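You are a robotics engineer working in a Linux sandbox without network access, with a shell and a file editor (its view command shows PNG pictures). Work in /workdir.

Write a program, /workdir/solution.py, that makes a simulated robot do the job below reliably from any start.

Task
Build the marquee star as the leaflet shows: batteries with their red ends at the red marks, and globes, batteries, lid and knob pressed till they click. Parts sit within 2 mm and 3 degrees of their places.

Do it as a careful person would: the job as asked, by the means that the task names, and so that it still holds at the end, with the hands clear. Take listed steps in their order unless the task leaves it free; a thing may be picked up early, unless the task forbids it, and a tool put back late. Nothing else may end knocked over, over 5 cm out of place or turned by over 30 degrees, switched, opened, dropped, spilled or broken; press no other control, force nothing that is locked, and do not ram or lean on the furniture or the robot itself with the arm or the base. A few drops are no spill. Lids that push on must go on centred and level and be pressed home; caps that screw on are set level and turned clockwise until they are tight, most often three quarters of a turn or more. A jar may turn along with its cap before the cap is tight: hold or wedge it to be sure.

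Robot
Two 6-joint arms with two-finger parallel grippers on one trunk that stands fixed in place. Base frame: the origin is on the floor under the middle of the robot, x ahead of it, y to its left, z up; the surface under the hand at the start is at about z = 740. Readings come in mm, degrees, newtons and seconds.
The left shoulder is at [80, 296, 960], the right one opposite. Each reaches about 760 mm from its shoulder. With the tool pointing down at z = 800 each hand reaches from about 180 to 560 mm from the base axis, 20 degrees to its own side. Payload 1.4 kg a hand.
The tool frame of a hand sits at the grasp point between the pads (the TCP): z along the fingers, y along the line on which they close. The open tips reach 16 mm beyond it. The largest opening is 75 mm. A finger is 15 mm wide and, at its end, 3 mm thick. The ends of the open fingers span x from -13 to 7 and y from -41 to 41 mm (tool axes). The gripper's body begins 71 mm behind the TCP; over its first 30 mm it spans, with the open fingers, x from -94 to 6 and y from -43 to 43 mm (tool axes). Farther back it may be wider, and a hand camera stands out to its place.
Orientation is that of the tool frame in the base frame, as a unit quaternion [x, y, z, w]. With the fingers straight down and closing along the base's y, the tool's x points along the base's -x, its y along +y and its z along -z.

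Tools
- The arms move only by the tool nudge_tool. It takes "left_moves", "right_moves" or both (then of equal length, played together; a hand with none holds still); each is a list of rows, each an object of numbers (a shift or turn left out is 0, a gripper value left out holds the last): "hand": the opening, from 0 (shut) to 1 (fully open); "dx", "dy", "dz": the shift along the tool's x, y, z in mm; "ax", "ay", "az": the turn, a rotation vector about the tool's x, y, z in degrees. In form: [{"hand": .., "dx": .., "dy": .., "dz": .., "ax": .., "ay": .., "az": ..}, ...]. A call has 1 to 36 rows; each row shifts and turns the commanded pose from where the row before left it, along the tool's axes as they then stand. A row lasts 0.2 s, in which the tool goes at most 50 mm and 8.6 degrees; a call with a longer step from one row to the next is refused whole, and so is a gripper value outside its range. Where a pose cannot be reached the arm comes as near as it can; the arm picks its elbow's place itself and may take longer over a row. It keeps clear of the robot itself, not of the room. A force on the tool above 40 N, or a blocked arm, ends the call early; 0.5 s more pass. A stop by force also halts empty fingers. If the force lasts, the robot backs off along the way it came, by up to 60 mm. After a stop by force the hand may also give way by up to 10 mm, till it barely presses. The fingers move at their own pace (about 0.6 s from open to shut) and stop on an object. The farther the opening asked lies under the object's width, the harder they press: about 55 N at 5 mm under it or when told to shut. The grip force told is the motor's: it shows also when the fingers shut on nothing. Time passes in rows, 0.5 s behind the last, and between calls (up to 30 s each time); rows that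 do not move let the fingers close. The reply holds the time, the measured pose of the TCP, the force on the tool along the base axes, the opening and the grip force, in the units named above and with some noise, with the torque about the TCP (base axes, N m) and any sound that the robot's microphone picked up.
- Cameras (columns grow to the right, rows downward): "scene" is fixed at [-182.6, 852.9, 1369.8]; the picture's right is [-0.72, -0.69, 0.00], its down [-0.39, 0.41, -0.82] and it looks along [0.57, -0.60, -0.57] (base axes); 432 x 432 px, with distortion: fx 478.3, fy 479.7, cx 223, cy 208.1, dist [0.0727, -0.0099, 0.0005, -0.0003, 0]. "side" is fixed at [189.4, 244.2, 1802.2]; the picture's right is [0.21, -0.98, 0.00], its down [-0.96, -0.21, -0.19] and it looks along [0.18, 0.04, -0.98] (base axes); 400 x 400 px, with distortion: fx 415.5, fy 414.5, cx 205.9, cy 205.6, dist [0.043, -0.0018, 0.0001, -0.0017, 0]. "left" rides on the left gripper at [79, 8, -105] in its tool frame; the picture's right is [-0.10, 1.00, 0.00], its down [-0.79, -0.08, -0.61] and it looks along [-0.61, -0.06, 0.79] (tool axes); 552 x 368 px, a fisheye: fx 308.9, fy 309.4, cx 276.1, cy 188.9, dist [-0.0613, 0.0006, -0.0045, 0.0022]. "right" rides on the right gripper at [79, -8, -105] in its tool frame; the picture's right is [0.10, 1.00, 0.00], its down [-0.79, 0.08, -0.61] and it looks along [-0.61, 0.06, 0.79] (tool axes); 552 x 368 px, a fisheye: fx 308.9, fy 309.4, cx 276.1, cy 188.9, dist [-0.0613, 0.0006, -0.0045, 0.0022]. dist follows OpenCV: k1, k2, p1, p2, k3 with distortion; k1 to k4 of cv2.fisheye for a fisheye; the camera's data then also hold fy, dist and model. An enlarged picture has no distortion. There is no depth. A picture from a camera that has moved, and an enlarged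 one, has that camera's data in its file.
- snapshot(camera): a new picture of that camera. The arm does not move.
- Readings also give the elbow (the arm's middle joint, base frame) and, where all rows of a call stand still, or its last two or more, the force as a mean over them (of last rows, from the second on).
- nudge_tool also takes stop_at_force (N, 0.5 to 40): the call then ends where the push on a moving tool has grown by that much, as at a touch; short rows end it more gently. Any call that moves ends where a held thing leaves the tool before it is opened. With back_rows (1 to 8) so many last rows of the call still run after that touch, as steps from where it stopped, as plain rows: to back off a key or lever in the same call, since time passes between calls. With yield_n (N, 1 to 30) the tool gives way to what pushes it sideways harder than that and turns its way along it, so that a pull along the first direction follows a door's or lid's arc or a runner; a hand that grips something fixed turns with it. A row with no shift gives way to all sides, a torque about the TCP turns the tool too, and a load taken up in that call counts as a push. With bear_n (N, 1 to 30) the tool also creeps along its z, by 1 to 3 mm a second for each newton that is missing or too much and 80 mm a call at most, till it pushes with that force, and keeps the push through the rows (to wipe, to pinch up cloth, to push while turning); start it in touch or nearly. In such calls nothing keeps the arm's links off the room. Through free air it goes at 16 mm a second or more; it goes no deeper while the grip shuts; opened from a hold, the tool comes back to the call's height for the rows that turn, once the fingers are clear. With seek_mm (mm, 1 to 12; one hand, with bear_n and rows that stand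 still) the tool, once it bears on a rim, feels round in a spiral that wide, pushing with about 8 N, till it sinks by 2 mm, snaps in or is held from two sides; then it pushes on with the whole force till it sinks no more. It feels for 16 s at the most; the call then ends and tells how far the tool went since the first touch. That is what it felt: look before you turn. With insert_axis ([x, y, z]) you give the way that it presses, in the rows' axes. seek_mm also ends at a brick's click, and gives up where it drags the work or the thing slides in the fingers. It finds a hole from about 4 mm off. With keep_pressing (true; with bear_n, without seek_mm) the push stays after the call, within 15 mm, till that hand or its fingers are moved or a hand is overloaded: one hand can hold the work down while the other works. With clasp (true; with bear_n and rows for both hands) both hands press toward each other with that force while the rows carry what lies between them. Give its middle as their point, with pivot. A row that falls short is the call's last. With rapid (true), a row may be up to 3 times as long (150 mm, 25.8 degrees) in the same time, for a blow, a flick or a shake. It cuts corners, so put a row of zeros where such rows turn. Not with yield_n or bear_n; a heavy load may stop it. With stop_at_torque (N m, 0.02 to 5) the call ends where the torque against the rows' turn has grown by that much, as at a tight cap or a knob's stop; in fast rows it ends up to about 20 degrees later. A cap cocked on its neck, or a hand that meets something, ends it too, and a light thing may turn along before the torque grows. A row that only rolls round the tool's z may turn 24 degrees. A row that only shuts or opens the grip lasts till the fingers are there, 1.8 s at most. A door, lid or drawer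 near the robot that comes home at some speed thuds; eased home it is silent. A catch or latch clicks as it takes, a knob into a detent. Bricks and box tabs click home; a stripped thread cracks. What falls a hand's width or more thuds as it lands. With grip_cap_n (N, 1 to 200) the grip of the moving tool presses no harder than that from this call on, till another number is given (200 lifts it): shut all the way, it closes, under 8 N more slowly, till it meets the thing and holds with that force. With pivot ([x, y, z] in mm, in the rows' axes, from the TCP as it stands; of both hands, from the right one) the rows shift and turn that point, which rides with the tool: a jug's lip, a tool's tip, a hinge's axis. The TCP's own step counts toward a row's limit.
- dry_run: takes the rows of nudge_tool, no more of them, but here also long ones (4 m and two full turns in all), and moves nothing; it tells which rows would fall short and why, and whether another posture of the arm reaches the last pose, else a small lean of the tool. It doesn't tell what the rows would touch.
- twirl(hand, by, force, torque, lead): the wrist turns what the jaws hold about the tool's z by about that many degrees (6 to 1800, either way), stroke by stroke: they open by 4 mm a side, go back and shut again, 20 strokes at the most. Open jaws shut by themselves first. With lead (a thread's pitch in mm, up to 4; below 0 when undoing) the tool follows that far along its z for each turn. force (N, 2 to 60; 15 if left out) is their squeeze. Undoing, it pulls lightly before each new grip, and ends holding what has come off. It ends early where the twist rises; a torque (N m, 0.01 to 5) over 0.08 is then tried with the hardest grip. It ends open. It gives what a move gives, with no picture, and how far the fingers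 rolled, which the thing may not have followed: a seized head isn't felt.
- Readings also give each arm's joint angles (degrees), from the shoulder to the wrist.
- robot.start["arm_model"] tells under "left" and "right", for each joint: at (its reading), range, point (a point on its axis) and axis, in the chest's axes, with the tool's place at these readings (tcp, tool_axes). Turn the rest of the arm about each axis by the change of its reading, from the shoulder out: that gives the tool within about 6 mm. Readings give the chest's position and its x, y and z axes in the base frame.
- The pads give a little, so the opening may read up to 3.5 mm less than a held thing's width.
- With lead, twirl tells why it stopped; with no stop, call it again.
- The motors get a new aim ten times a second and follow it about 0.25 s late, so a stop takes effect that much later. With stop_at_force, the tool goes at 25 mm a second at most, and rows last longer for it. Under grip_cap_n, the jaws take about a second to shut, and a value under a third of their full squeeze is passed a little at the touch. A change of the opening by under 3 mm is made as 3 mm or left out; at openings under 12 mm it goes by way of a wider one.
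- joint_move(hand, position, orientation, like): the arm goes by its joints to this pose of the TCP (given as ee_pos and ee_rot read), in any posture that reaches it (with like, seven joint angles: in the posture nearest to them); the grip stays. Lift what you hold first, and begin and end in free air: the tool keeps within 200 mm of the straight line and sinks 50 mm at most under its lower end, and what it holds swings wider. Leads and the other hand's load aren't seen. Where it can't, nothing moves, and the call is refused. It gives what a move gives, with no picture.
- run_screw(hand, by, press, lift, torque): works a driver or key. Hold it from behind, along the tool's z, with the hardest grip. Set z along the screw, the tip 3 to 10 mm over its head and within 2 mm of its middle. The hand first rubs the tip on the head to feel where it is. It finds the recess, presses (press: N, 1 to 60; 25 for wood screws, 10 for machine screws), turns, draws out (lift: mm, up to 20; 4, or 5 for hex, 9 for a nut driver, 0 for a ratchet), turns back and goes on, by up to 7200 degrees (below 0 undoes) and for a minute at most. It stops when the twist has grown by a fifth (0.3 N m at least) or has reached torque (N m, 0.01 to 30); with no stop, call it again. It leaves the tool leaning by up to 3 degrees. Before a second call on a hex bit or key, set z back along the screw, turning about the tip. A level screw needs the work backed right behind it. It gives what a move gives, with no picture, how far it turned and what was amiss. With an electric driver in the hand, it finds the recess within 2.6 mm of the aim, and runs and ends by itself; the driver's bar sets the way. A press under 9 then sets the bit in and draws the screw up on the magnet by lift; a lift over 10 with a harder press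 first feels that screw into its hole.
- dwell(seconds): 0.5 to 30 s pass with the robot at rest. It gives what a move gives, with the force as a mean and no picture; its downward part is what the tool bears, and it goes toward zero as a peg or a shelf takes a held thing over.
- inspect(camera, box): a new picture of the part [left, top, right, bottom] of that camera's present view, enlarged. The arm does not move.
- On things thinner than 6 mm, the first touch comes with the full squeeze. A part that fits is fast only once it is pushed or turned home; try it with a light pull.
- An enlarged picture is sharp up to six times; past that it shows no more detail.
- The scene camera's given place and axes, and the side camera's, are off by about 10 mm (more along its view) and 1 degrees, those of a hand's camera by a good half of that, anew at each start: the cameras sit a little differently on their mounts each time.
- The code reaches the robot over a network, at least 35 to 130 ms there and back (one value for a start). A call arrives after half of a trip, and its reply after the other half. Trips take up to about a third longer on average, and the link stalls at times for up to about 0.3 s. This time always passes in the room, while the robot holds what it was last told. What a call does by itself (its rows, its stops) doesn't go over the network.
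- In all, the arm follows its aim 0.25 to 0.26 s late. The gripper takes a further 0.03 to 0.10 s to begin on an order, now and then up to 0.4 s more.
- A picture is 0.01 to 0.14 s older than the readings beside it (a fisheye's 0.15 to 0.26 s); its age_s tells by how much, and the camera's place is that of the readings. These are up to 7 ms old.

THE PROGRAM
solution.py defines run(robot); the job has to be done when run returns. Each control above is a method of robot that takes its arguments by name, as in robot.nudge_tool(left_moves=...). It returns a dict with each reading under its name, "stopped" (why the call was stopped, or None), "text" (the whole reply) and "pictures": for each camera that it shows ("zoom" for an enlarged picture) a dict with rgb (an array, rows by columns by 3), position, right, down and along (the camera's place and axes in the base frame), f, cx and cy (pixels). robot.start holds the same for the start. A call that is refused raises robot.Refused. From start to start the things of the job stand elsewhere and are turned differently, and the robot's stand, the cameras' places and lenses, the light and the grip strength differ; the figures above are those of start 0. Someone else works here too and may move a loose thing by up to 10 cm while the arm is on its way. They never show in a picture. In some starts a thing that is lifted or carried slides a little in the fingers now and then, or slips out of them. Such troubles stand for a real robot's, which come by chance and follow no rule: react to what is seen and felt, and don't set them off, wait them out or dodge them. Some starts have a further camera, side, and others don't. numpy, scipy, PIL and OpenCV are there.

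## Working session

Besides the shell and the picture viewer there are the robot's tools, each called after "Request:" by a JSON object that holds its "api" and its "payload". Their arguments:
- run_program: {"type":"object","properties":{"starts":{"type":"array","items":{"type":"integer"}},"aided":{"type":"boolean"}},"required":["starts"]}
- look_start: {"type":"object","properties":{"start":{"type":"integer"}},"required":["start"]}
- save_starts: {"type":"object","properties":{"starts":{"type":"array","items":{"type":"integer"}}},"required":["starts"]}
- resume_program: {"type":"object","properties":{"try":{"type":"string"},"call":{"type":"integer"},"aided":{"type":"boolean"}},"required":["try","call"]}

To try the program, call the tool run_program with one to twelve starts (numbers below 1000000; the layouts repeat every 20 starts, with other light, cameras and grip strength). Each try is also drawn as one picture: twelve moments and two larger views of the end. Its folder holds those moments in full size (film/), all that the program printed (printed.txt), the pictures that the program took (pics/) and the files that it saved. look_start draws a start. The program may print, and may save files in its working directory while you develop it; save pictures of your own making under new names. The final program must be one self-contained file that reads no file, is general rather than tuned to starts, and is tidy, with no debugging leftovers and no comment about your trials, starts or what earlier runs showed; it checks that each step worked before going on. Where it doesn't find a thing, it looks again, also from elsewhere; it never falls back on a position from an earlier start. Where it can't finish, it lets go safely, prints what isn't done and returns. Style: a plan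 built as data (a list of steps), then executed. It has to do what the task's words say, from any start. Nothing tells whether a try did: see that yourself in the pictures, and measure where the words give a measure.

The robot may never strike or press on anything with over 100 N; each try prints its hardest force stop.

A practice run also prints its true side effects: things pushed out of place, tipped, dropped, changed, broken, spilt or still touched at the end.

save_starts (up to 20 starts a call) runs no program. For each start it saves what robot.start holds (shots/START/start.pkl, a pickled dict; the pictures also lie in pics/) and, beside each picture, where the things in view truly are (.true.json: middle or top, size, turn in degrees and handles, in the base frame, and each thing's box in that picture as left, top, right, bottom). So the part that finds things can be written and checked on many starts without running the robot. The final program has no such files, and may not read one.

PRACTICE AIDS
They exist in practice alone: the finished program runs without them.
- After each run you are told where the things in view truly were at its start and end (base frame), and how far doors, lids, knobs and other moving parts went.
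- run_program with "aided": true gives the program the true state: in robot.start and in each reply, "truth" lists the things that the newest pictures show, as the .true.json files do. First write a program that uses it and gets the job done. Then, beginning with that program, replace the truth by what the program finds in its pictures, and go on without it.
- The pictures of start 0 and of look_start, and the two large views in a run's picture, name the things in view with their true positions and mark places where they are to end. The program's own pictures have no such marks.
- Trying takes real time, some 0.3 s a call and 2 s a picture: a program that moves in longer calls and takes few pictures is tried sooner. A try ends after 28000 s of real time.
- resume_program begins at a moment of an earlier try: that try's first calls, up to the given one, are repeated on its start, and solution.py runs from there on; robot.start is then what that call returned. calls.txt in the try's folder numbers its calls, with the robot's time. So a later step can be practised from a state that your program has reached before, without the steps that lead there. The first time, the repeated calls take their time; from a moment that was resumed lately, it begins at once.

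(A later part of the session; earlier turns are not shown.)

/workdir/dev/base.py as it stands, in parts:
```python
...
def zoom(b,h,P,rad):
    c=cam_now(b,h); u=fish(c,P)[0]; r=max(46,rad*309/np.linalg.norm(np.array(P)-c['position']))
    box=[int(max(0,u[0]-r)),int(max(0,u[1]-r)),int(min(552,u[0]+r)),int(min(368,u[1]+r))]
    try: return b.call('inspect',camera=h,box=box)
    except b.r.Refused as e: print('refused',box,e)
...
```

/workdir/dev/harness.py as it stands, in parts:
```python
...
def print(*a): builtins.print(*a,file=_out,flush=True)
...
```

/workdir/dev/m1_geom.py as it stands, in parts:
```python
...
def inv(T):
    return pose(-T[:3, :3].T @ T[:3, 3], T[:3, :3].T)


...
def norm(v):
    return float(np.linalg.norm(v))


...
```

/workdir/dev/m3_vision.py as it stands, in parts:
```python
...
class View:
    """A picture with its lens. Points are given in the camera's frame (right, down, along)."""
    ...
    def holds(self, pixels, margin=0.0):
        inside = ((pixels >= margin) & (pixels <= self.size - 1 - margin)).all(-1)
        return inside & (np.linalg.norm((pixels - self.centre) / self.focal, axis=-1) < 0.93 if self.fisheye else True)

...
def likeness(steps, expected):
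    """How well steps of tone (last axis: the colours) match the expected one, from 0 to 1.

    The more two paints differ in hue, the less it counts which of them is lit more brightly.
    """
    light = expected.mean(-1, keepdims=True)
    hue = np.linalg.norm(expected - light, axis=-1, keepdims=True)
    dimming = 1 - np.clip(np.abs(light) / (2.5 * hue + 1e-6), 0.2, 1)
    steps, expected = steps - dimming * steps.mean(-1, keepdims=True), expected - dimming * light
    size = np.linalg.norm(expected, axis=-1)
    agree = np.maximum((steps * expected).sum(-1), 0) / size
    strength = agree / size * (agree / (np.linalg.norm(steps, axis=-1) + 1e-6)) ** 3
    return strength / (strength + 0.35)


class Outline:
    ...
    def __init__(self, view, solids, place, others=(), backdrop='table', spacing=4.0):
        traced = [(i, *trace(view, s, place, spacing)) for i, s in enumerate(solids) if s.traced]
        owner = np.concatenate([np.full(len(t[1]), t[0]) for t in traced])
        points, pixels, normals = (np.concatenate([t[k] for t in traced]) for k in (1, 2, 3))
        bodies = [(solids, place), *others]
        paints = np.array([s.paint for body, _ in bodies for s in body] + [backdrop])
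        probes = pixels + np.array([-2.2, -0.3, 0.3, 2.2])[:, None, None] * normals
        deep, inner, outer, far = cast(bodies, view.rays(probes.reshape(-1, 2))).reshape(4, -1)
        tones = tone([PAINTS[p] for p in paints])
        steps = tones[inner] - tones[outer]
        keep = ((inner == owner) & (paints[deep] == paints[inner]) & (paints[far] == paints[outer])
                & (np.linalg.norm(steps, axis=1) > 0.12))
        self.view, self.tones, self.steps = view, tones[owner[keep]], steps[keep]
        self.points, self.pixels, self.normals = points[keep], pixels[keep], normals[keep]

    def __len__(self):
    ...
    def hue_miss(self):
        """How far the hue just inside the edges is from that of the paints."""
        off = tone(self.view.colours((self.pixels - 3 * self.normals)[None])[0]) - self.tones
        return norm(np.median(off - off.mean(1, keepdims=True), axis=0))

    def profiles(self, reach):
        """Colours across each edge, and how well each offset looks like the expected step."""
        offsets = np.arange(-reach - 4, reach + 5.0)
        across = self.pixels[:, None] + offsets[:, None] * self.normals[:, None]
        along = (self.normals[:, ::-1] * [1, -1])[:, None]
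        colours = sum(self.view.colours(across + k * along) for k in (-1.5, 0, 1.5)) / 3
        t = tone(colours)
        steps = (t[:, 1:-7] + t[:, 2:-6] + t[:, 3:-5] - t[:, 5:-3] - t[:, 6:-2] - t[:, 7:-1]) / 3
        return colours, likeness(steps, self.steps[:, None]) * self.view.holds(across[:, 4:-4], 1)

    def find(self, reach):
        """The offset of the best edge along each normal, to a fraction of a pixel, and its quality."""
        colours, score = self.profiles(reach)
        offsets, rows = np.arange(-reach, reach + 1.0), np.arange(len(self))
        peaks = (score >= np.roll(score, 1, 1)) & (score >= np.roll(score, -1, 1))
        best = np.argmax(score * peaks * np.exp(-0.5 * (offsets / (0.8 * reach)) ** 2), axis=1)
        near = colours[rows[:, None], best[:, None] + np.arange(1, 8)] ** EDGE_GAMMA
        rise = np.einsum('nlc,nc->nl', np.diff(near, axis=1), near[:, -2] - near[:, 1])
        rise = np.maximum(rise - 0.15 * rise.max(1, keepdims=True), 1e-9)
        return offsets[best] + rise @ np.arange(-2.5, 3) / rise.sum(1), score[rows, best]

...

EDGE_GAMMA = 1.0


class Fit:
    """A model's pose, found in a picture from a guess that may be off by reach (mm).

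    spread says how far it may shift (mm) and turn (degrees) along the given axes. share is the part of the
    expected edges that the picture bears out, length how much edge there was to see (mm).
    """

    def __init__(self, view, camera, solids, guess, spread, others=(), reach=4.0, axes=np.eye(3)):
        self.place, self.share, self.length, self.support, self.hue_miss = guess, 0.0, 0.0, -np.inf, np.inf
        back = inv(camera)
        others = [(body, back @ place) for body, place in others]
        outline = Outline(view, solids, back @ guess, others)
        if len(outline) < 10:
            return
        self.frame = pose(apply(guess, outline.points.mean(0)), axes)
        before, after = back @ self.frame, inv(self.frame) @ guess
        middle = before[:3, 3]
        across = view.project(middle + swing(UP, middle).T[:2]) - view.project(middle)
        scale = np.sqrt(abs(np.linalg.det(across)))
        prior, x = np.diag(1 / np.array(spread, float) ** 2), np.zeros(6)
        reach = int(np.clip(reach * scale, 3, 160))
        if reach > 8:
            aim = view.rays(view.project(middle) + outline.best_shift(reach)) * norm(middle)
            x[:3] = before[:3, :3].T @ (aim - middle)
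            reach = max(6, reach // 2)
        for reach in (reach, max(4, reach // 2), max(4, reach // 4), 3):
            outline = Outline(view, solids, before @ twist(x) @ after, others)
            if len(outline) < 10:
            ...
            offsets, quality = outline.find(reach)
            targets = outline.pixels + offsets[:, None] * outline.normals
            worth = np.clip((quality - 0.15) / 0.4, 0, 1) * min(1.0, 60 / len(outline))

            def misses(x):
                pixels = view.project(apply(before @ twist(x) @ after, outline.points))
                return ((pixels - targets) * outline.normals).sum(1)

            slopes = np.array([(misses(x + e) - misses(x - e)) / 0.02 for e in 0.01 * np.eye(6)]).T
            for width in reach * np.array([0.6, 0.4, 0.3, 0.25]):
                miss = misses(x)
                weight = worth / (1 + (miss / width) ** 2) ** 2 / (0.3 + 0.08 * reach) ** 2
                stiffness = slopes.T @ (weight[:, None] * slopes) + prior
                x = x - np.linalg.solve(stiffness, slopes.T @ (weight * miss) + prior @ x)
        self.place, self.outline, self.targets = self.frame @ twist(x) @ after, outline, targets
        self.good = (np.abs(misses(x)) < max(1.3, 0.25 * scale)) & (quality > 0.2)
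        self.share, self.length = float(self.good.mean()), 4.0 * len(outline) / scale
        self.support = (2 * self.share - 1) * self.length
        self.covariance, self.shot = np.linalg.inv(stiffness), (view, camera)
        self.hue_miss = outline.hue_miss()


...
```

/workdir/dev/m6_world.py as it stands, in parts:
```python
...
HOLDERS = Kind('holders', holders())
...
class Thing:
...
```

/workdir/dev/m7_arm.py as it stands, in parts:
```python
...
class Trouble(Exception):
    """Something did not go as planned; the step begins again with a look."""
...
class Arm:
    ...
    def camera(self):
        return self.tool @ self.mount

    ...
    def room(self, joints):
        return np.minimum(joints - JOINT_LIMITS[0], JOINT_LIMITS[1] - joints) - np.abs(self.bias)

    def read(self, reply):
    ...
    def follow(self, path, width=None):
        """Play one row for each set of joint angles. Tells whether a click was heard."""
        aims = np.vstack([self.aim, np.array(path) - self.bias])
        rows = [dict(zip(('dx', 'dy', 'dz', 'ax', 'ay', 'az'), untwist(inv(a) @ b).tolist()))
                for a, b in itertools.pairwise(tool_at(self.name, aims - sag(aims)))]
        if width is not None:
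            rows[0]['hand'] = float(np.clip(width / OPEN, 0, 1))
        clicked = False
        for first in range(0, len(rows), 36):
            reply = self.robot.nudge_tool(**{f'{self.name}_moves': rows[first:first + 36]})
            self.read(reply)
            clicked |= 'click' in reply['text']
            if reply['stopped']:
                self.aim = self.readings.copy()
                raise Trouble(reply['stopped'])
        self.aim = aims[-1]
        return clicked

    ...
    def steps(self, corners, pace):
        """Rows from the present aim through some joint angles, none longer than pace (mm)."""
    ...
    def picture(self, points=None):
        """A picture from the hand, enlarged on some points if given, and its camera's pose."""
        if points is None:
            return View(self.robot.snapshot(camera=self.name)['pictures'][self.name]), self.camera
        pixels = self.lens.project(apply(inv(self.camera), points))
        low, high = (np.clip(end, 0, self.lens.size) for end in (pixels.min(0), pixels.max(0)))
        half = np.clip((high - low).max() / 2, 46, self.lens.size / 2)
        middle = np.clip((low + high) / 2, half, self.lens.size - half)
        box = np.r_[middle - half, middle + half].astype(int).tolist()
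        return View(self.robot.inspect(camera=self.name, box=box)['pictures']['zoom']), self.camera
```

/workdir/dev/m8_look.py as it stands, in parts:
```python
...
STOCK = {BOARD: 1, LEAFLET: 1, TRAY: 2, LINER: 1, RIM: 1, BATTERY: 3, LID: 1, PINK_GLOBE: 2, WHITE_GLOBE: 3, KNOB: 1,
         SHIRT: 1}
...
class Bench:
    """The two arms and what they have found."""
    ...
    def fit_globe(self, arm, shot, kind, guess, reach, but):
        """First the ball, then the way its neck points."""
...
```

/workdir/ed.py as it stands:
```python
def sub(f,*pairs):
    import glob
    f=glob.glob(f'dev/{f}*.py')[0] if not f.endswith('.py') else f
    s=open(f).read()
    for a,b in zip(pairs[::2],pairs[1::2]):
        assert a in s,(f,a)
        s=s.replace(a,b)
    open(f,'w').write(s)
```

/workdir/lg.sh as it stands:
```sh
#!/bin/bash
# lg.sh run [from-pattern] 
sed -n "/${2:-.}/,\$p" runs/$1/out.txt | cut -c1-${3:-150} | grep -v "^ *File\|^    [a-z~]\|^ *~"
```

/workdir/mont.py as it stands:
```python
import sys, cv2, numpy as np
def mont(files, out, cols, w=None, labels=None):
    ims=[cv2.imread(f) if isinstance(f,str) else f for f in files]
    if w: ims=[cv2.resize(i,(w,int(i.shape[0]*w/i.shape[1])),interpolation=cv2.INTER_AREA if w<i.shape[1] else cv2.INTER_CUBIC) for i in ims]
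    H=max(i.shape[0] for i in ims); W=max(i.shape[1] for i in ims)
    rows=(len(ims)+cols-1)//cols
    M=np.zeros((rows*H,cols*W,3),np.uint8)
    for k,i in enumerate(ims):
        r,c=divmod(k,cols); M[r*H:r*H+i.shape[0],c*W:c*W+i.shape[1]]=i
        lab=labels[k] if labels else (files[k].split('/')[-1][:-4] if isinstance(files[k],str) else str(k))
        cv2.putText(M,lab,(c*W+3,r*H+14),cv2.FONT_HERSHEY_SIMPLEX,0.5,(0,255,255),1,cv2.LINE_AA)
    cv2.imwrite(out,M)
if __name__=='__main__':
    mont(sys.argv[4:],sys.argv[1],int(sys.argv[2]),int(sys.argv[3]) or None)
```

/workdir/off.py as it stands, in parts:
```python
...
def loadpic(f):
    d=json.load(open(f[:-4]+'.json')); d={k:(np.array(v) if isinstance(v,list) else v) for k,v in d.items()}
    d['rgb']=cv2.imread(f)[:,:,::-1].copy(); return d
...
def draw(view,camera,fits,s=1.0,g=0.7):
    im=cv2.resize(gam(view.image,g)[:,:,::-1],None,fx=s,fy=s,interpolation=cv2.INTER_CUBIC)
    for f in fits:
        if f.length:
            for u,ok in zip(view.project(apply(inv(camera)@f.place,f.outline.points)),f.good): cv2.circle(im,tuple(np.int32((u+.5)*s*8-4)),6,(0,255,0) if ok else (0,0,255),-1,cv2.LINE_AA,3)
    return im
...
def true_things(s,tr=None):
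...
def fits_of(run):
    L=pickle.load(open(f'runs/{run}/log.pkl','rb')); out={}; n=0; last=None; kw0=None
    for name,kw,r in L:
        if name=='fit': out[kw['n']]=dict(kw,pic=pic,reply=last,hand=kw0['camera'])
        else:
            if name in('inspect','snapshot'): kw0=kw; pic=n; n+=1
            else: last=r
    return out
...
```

```bash
cd /workdir; ./lg.sh 015_start0 . 165
```

```text
restored, off 4.936059767878552
  87    0.0 LEG rim round the liner: left cost 0.0 last True take [404.95 520.51 773.22] z [-0. -0. -1.] put [507.25 233.28 772.69] z [-0. -0. -1.]
  89  179.0 sight rim share 0.86 length 697 off [-0.78  0.33  2.06  0.6  -0.52 -0.19] at [433.73 579.55 745.02] [f001]
  91  182.1 sight rim share 0.92 length 547 off [ 0.06 -0.21 -0.25 -0.06  0.05  0.02] at [433.93 579.51 744.77] [f002]
  92  185.3    settle 0 [-0.79  0.71 -0.71] turn 0.41
  93  187.1 gripped width 2.3 for 3.6 miss [-0.73  0.44 -1.09] force [-1.27 -0.42  1.11]
  94  189.7 lifted width 2.3 force [ 1.1  0.6 -2.1]
  96  194.5 board share 0.89 length 1027 off [ 0.41  0.33 -0.36 -0.06 -0.38 -0.03] [f003]
  97  194.5 held rim share 0.92 length 638 off [-0.71  0.83 -2.81  2.05  1.97  0.17] in tool [-43.56  50.08  31.78] [f004]
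  97  194.5 put changes by [ 1.4  -0.28 -0.12  0.19 -2.43 -0.1 ]
  98  198.1    settle 0 [-0.21 -1.22  0.91] turn 0.38
  99  200.9    settle 1 [-1.06  0.51  0.13] turn 0.34
 100  203.7    settle 2 [-0.68  1.1  -0.69] turn 0.38
 101  206.4    settle 3 [ 0.14 -0.83 -0.15] turn 0.23
 101  206.4 above miss [ 0.14 -0.83 12.35] force [-1.22  0.52  0.55]
 102  206.4 board share 0.89 length 802 off [-0.04  0.23 -0.72 -0.16 -0.39 -0.08] [f005]
 103  206.4 held rim share 0.86 length 668 off [-0.16 -0.05  0.43 -0.18 -0.04 -0.02] in tool [-43.51  49.92  31.35] [f006]
 103  206.4 seen miss [   1.04    0.09   13.13   -0.12    0.55 -143.78]
 104  208.6 down click False miss [-0.26  0.03  6.83] force [ 1.8 -1.2  4.4]
 105  210.4 press 3: click False miss [-0.48  0.8   6.17] force [ 2.14 -0.68  3.34] width 1.9
 106  212.2 press 6: click False miss [-2.14 -0.48 -0.34] force [0.44 0.98 5.16] width 1.9
 107  214.0 relaxed miss [-1.77  0.84  1.42] force [-1.77  0.18 -0.11]
 111  220.9 board share 0.84 length 1037 off [ 1.12 -0.65 -0.04 -0.11 -0.36 -0.02] [f007]
 112  220.9 check rim share 0.93 length 597 off [ 0.95  0.66 -0.76  0.09  0.29  0.15] [f008]
 113  222.4 CHECKPOINT c2
 113  222.4 LEG white globe at the top: right cost 9.3 last False take [548.62 -68.29 764.52] z [ 0.6   0.44 -0.67] put [451.2  -74.78 773.43] z [-0.1   0.56 -0.82]
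 116  235.9 sight white globe share 0.71 length 55 off [   4.54    2.75    5.93 -109.36  -36.07  103.88] at [552.84 -68.58 751.64] [f009]
 117  242.1 REPLY right hand out of reach, approached as far as the arm can: row 20 (row 20: joint 4 at its end (1 is at the shoulder); short by 5.0 mm and 2.0 degre
 119  242.9 sight white globe share 0.00 length 0 off [3. 0. 0. 0. 0. 0.] at [555.84 -68.58 751.64]
Traceback (most recent call last):
<run_path>.Trouble: the white globe is not where it was

real 130.41630291938782 cpu 6.470696732
```

```bash
cd /workdir && grep REPLY runs/015_start0/out.txt; ls runs/015_start0/film; python3 mont.py v/a.png 4 480 runs/015_start0/film/*{08,09,10,11}*.png runs/015_start0/f009.jpg $(ls runs/015_start0/pics/*zoom.png | tail -2); python3 - <<'E'
import pickle
L=pickle.load(open('runs/015_start0/log.pkl','rb'))
for n,kw,r in [e for e in L if e[0]=='nudge_tool'][-3:]: print(list(kw),len(list(kw.values())[0]),[ (k,v) for k,v in r.items() if k.startswith('right') or k=='time_s'])
E
```

```text
 117  242.1 REPLY right hand out of reach, approached as far as the arm can: row 20 (row 20: joint 4 at its end (1 is at the shoulder); short by 5.0 mm and 2.0 degrees)
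00_174s.png
01_185s.png
02_185s.png
03_198s.png
04_198s.png
05_209s.png
06_209s.png
07_221s.png
08_221s.png
09_236s.png
10_236s.png
11_243s.png
['right_moves'] 28 [('time_s', 235.9), ('right_ee_pos', [552.7, -67.8, 811.1]), ('right_ee_rot', [-0.29, 0.865, 0.141, 0.385]), ('right_wrist_force', [0.4, -0.8, 1.0]), ('right_mean force', [0.38, -0.55, 1.64]), ('right_wrist_torque', [-0.01, 0.02, 0.01]), ('right_width', 50.2), ('right_grip_force', 0.1), ('right_joint angles', [22.3, 42.1, 0.0, 98.5, -7.8, 77.9, -9.4]), ('right_elbow', [241.9, -224.9, 1155.9]), ("right joints allow a turn about the tool's z of", [130.0, -110.0])]
['right_moves'] 36 [('time_s', 242.1), ('right_ee_pos', [425.0, -129.1, 767.9]), ('right_ee_rot', [-0.282, 0.944, -0.017, -0.17]), ('right_wrist_force', [7.0, 5.9, 1.0]), ('right_wrist_torque', [-0.02, -0.08, 0.03]), ('right_width', 39.9), ('right_grip_force', 0.1), ('right_joint angles', [25.5, 76.3, 0.0, 37.2, 86.1, 88.9, -8.0]), ('right_elbow', [310.0, -181.1, 1021.9]), ('right hand out of reach, approached as far as the arm can', 'row 20 (row 20: joint 4 at its end (1 is at the shoulder); short by 5.0 mm and 2.0 degrees)'), ("right joints allow a turn about the tool's z of", [130.0, -110.0])]
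['right_moves'] 1 [('time_s', 242.9), ('right_ee_pos', [424.5, -128.7, 767.7]), ('right_ee_rot', [-0.283, 0.944, -0.016, -0.171]), ('right_wrist_force', [3.2, 3.1, 1.2]), ('right_mean force', [3.56, 3.12, 1.61]), ('right_wrist_torque', [0.02, -0.08, 0.02]), ('right_width', 39.9), ('right_grip_force', 0.1), ('right_joint angles', [25.6, 76.3, 0.0, 37.3, 86.1, 88.9, -8.0]), ('right_elbow', [309.1, -181.1, 1022.2]), ("right joints allow a turn about the tool's z of", [130.0, -110.0])]
```

View /workdir/v/a.png

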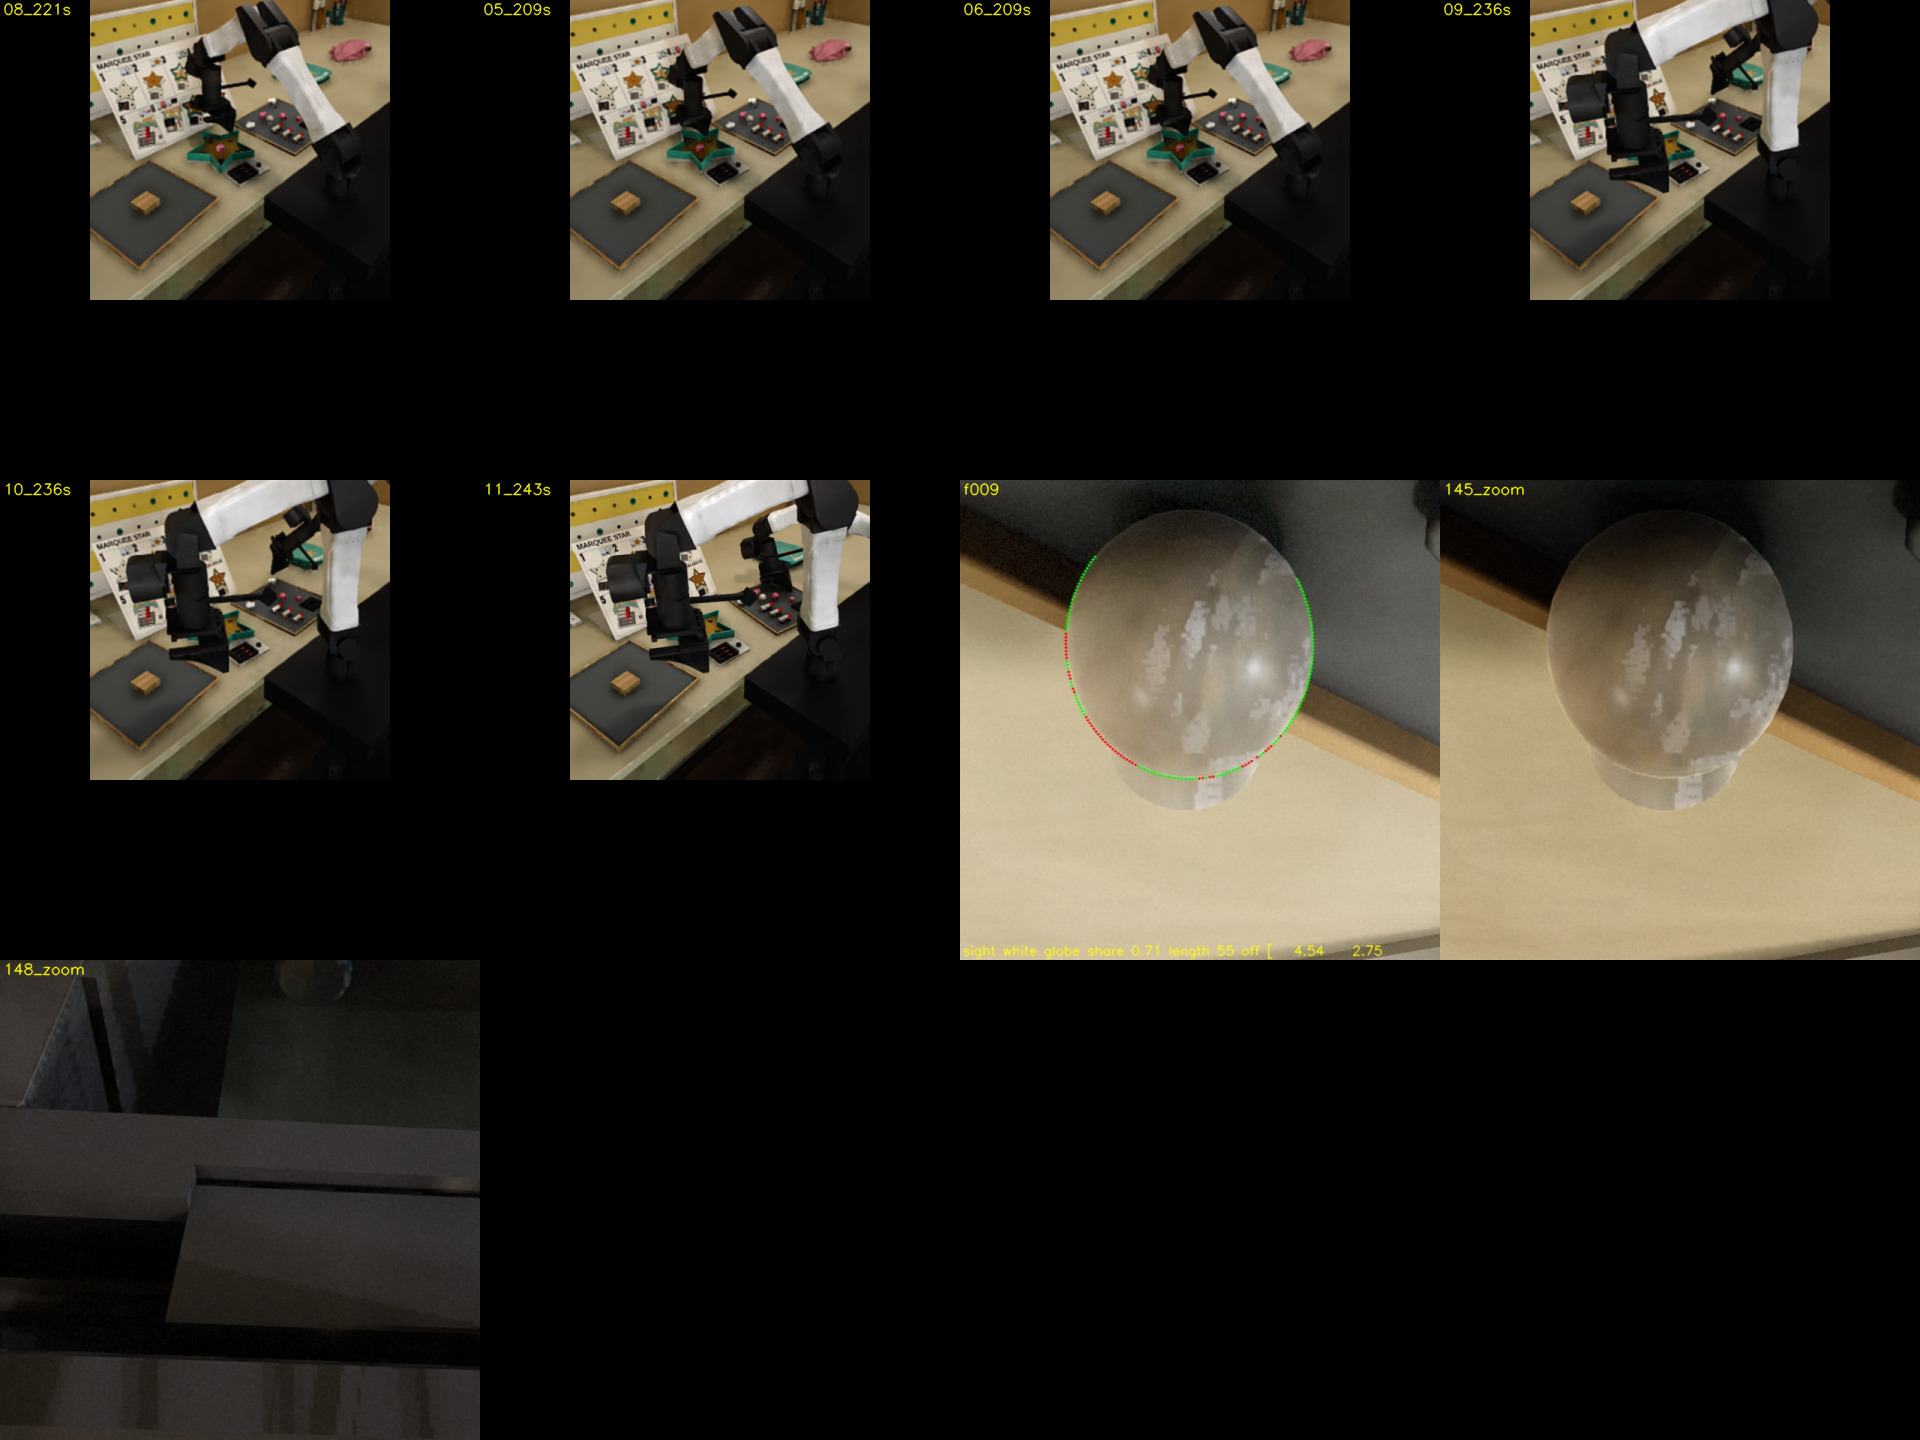

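```bash
cd /workdir && python3 - <<'E'
exec(open('ed.py').read())
# --- vision: shade, edge bias
sub('m3',"""        self.view, self.tones, self.steps = view, tones[owner[keep]], steps[keep]
""","""        self.view, self.tones, self.steps = view, tones[owner[keep]], steps[keep]
        self.shaded = self.steps - 0.55 * (paints[inner] == 'white')[keep, None]
""","""        return colours, likeness(steps, self.steps[:, None]) * self.view.holds(across[:, 4:-4], 1)
""","""        score = np.maximum(likeness(steps, self.steps[:, None]), likeness(steps, self.shaded[:, None]))
        return colours, score * self.view.holds(across[:, 4:-4], 1)
""","    size = np.linalg.norm(expected, axis=-1)\n","    size = np.linalg.norm(expected, axis=-1) + 1e-6\n",
"prior, x = np.diag(1 / np.array(spread, float) ** 2), np.zeros(6)","prior, x = np.diag(1 / np.r_[spread, 0.2 + 0.06 * scale] ** 2), np.zeros(7)",
"return ((pixels - targets) * outline.normals).sum(1)","return ((pixels - targets) * outline.normals).sum(1) + x[6]",
"for e in 0.01 * np.eye(6)]).T\n            for width","for e in 0.01 * np.eye(7)]).T\n            for width",
"    expected edges that the picture bears out, length how much edge there was to see (mm).\n","    expected edges that the picture bears out, length how much edge there was to see (mm). Blur may swell\n    or shrink the whole outline a little, which is the seventh unknown.\n",
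"        self.hue_miss = outline.hue_miss()\n","        self.hue_miss, self.swell = outline.hue_miss(), -x[6] / scale\n",
" ** EDGE_GAMMA","","EDGE_GAMMA = 1.0\n\n\n","")
sub('m7',"        half = np.clip((high - low).max() / 2, 46, self.lens.size / 2)","        least = 45 * self.lens.focal[0] / norm(np.mean(points, 0) - self.camera[:3, 3])\n        half = np.clip(max((high - low).max() / 2, least), 46, self.lens.size / 2)",
"""        aims = np.vstack([self.aim, np.array(path) - self.bias])
""","""        if self.room(np.array(path)).min() < min(self.room(self.joints).min(), 0) - 6:
            raise Trouble('the arm cannot reach there')
        aims = np.vstack([self.aim, np.array(path) - self.bias])
""","""            if reply['stopped']:
                self.aim = self.readings.copy()
                raise Trouble(reply['stopped'])
""","""            if reply['stopped'] or 'out of reach' in reply['text']:
                self.aim = self.readings.copy()
                raise Trouble(reply['stopped'] or 'the arm fell short')
""")
E
cat > t.py <<'E'
exec(open('off.py').read())
note=lambda *a,**k:None
st=pickle.load(open('runs/015_start0/c2.pkl','rb')); K={k.name:k for k in [*STOCK,HOLDERS]}
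b=Bench.__new__(Bench); b.things=[Thing(K[n],p) for n,p,s in st['things']]
f=fits_of('015_start0')[9]; 
P=sorted(glob.glob('runs/015_start0/pics/*zoom.png'))[-2]; pic=loadpic(P)
class A: tool=f['camera']@inv(st['arms'][1]['mount']); width=50
g=min((t for t in b.things if t.kind is WHITE_GLOBE),key=lambda t:norm(t.position-f['place'][:3,3])); ims=[]
for sc in (1,0.45):
    p=dict(pic,rgb=cv2.resize(pic['rgb'],None,fx=sc,fy=sc,interpolation=cv2.INTER_AREA),f=pic['f']*sc,cx=(pic['cx']+.5)*sc-.5,cy=(pic['cy']+.5)*sc-.5); v=View(p)
    F=b.fit_globe(A,(v,f['camera']),WHITE_GLOBE,g.place,8,[g]); print(g.position,g.place[:3,2],F.share,F.length,F.place[:3,3],F.place[:3,2],F.swell)
    ims.append(cv2.resize(draw(v,f['camera'],[F],1/sc),(552,552)))
cv2.imwrite('v/a.png',np.hstack(ims))
E
python3 t.py; python3 -c "
exec(open('off.py').read())
print([(t.position,t.place[:3,2]) for t in true_things(0) if t.kind is WHITE_GLOBE])"
```

```text
[555.78 -62.99 756.48] [-0.8  -0.59 -0.05] 0.9318181818181818 61.27835824159873 [552.83 -68.58 751.62] [-0.79 -0.62 -0.06] 0.002117006359070639
[555.78 -62.99 756.48] [-0.8  -0.59 -0.05] 0.7792207792207793 60.388093117277464 [553.3  -68.17 751.09] [-0.79 -0.61 -0.08] -0.000626350153104269
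[(array([499.87, 122.49, 758.  ]), array([-0.82,  0.57,  0.  ])), (array([558.59, -67.04, 757.77]), array([ 0.61, -0.79, -0.09])), (array([472. ,  50. , 763.6]), array([0., 0., 1.]))]
```

View /workdir/v/a.png

```text
The path /workdir/v/a.png does not exist. Please provide a valid path.
```

```bash
cd /workdir && ls && wc -l dev/*.py && cat dev/m1_geom.py dev/m2_solids.py
```

```text
build.py
ca.py
cal1.pkl
cal2.pkl
cb.py
cc.py
cd.py
dev
ed.py
lg.sh
mont.py
off.py
off_old.py
pics
runs
shots
solution.py
start0
survey.py
t.py
tplan.py
v
   86 dev/base.py
   14 dev/e1.py
   24 dev/e2.py
   28 dev/e3.py
   27 dev/e4.py
   42 dev/e5.py
   31 dev/e6.py
   50 dev/harness.py
  100 dev/m1_geom.py
   79 dev/m2_solids.py
  258 dev/m3_vision.py
  128 dev/m4_models.py
   58 dev/m5_kin.py
  214 dev/m6_world.py
  181 dev/m7_arm.py
  286 dev/m8_look.py
  197 dev/m9_build.py
   36 dev/shapes0.py
   24 dev/shapes1.py
    9 dev/x1.py
   28 dev/x2.py
 1900 total
import functools
import itertools
from dataclasses import dataclass

import cv2
import numpy as np
from scipy.optimize import least_squares
from scipy.spatial import ConvexHull
from scipy.spatial.transform import Rotation

# ----------------------------------------------------------------------------
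# Poses (4 x 4 matrices, mm) and turns (degrees)
# ----------------------------------------------------------------------------

UP = np.array([0.0, 0.0, 1.0])
DOWN = np.diag([-1.0, 1.0, -1.0])


def turn(vector):
    return cv2.Rodrigues(np.radians(np.array(vector, float)))[0]


def turn_vector(R):
    return np.degrees(Rotation.from_matrix(R).as_rotvec())


def rx(angle):
    return turn([angle, 0, 0])


def ry(angle):
    return turn([0, angle, 0])


def rz(angle):
    return turn([0, 0, angle])


def pose(position=(0, 0, 0), R=np.eye(3)):
    T = np.eye(4)
    T[:3, :3], T[:3, 3] = R, position
    return T


def inv(T):
    return pose(-T[:3, :3].T @ T[:3, 3], T[:3, :3].T)


def apply(T, points):
    return np.asarray(points, float) @ T[:3, :3].T + T[:3, 3]


def shifted(T, shift):
    T = T.copy()
    T[..., :3, 3] += shift
    return T


def twist(x):
    """The pose that shifts by x[:3] and turns by x[3:]."""
    return pose(x[:3], turn(x[3:6]))


def untwist(T):
    return np.r_[T[:3, 3], turn_vector(T[:3, :3])]


def norm(v):
    return float(np.linalg.norm(v))


def unit(v):
    return np.asarray(v, float) / (norm(v) + 1e-12)


def angle_between(a, b):
    return float(np.degrees(np.arccos(np.clip(unit(a) @ unit(b), -1, 1))))


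def turn_between(A, B):
    return norm(turn_vector(A[:3, :3].T @ B[:3, :3]))


def swing(a, b):
    """The shortest turn that takes direction a to direction b."""
    return turn(unit(np.cross(a, b)) * angle_between(a, b))


def heading(v):
    return float(np.degrees(np.arctan2(v[1], v[0])))


def wrap(angle, period=360.0):
    return (angle + period / 2) % period - period / 2


def polar(radius, angle):
    return radius * np.array([np.cos(np.radians(angle)), np.sin(np.radians(angle))])


# ----------------------------------------------------------------------------
# Convex solids, of which all things are modelled
# ----------------------------------------------------------------------------

PAINTS = {
    'black': (14, 13, 12), 'board': (150, 138, 121), 'table': (160, 141, 105), 'felt': (66, 62, 57),
    'wood': (165, 122, 65), 'gold': (140, 92, 18), 'teal': (28, 112, 88), 'pink': (170, 72, 84),
    'red': (150, 20, 14), 'white': (196, 181, 162), 'lamp': (180, 160, 105), 'steel': (70, 65, 55),
    'mint': (62, 125, 95), 'hand': (15, 14, 13),
}


class Solid:
    """The convex hull of some points. Only a traced solid's outline is sought in pictures."""

    def __init__(self, points, paint, traced=True):
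        self.points, self.paint, self.traced = np.array(points, float), paint, traced
        self.planes = np.unique(ConvexHull(self.points).equations.round(6), axis=0)
        self.middle = (self.points.min(0) + self.points.max(0)) / 2
        self.radius = np.linalg.norm(self.points - self.middle, axis=1).max()

    def moved(self, place):
        return Solid(apply(place, self.points), self.paint, self.traced)

    def corners(self, eye):
        return self.points

    def depths(self, eyes, rays):
        """How far along each unit ray the solid begins; inf where it is missed."""
        slope = rays @ self.planes[:, :3].T
        t = -(eyes @ self.planes[:, :3].T + self.planes[:, 3]) / np.where(np.abs(slope) < 1e-9, 1e-9, slope)
        enter = np.where(slope <= -1e-9, t, -np.inf).max(-1)
        leave = np.where(slope > -1e-9, t, np.inf).min(-1)
        return np.where((enter < leave) & (enter > 0), enter, np.inf)


class Ball:
    def __init__(self, radius, paint, middle=np.zeros(3)):
        self.middle, self.radius, self.paint, self.traced = middle, radius, paint, True
        self.points = middle + radius * np.array([unit(p) for p in itertools.product((-1, 0, 1), repeat=3) if any(p)])

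    def moved(self, place):
        return Ball(self.radius, self.paint, apply(place, self.middle))

    def corners(self, eye):
        share = self.radius / norm(eye - self.middle)
        rim = np.c_[polar(self.radius * np.sqrt(max(1 - share ** 2, 0)), np.arange(0, 360, 3.0)).T,
                    np.full(120, self.radius * share)]
        return self.middle + rim @ swing(UP, eye - self.middle + 1e-6).T

    def depths(self, eyes, rays):
        to = self.middle - eyes
        along = (rays * to).sum(-1)
        square = along ** 2 - (to * to).sum(-1) + self.radius ** 2
        return np.where((square > 0) & (along > 0), along - np.sqrt(np.abs(square)), np.inf)


def prism(outline, bottom, top, paint, traced=True):
    return Solid([(x, y, z) for x, y in outline for z in (bottom, top)], paint, traced)


def block(xs, ys, zs, paint, traced=True):
    return Solid(list(itertools.product(xs, ys, zs)), paint, traced)


def lathe(profile, paint, place=np.eye(4), traced=True):
    """A round solid about z from (radius, height) pairs."""
    rings = [(*polar(r, a), z) for r, z in profile for a in np.arange(0, 360, 9.0)]
    return Solid(apply(place, rings), paint, traced)


def star(tip, notch, bottom, top, paint):
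    return [prism([(0, 0), polar(notch, a - 36), polar(tip, a), polar(notch, a + 36)], bottom, top, paint)
            for a in STAR_POINTS]


STAR_POINTS = (90, 162, 18, 234, 306)
```

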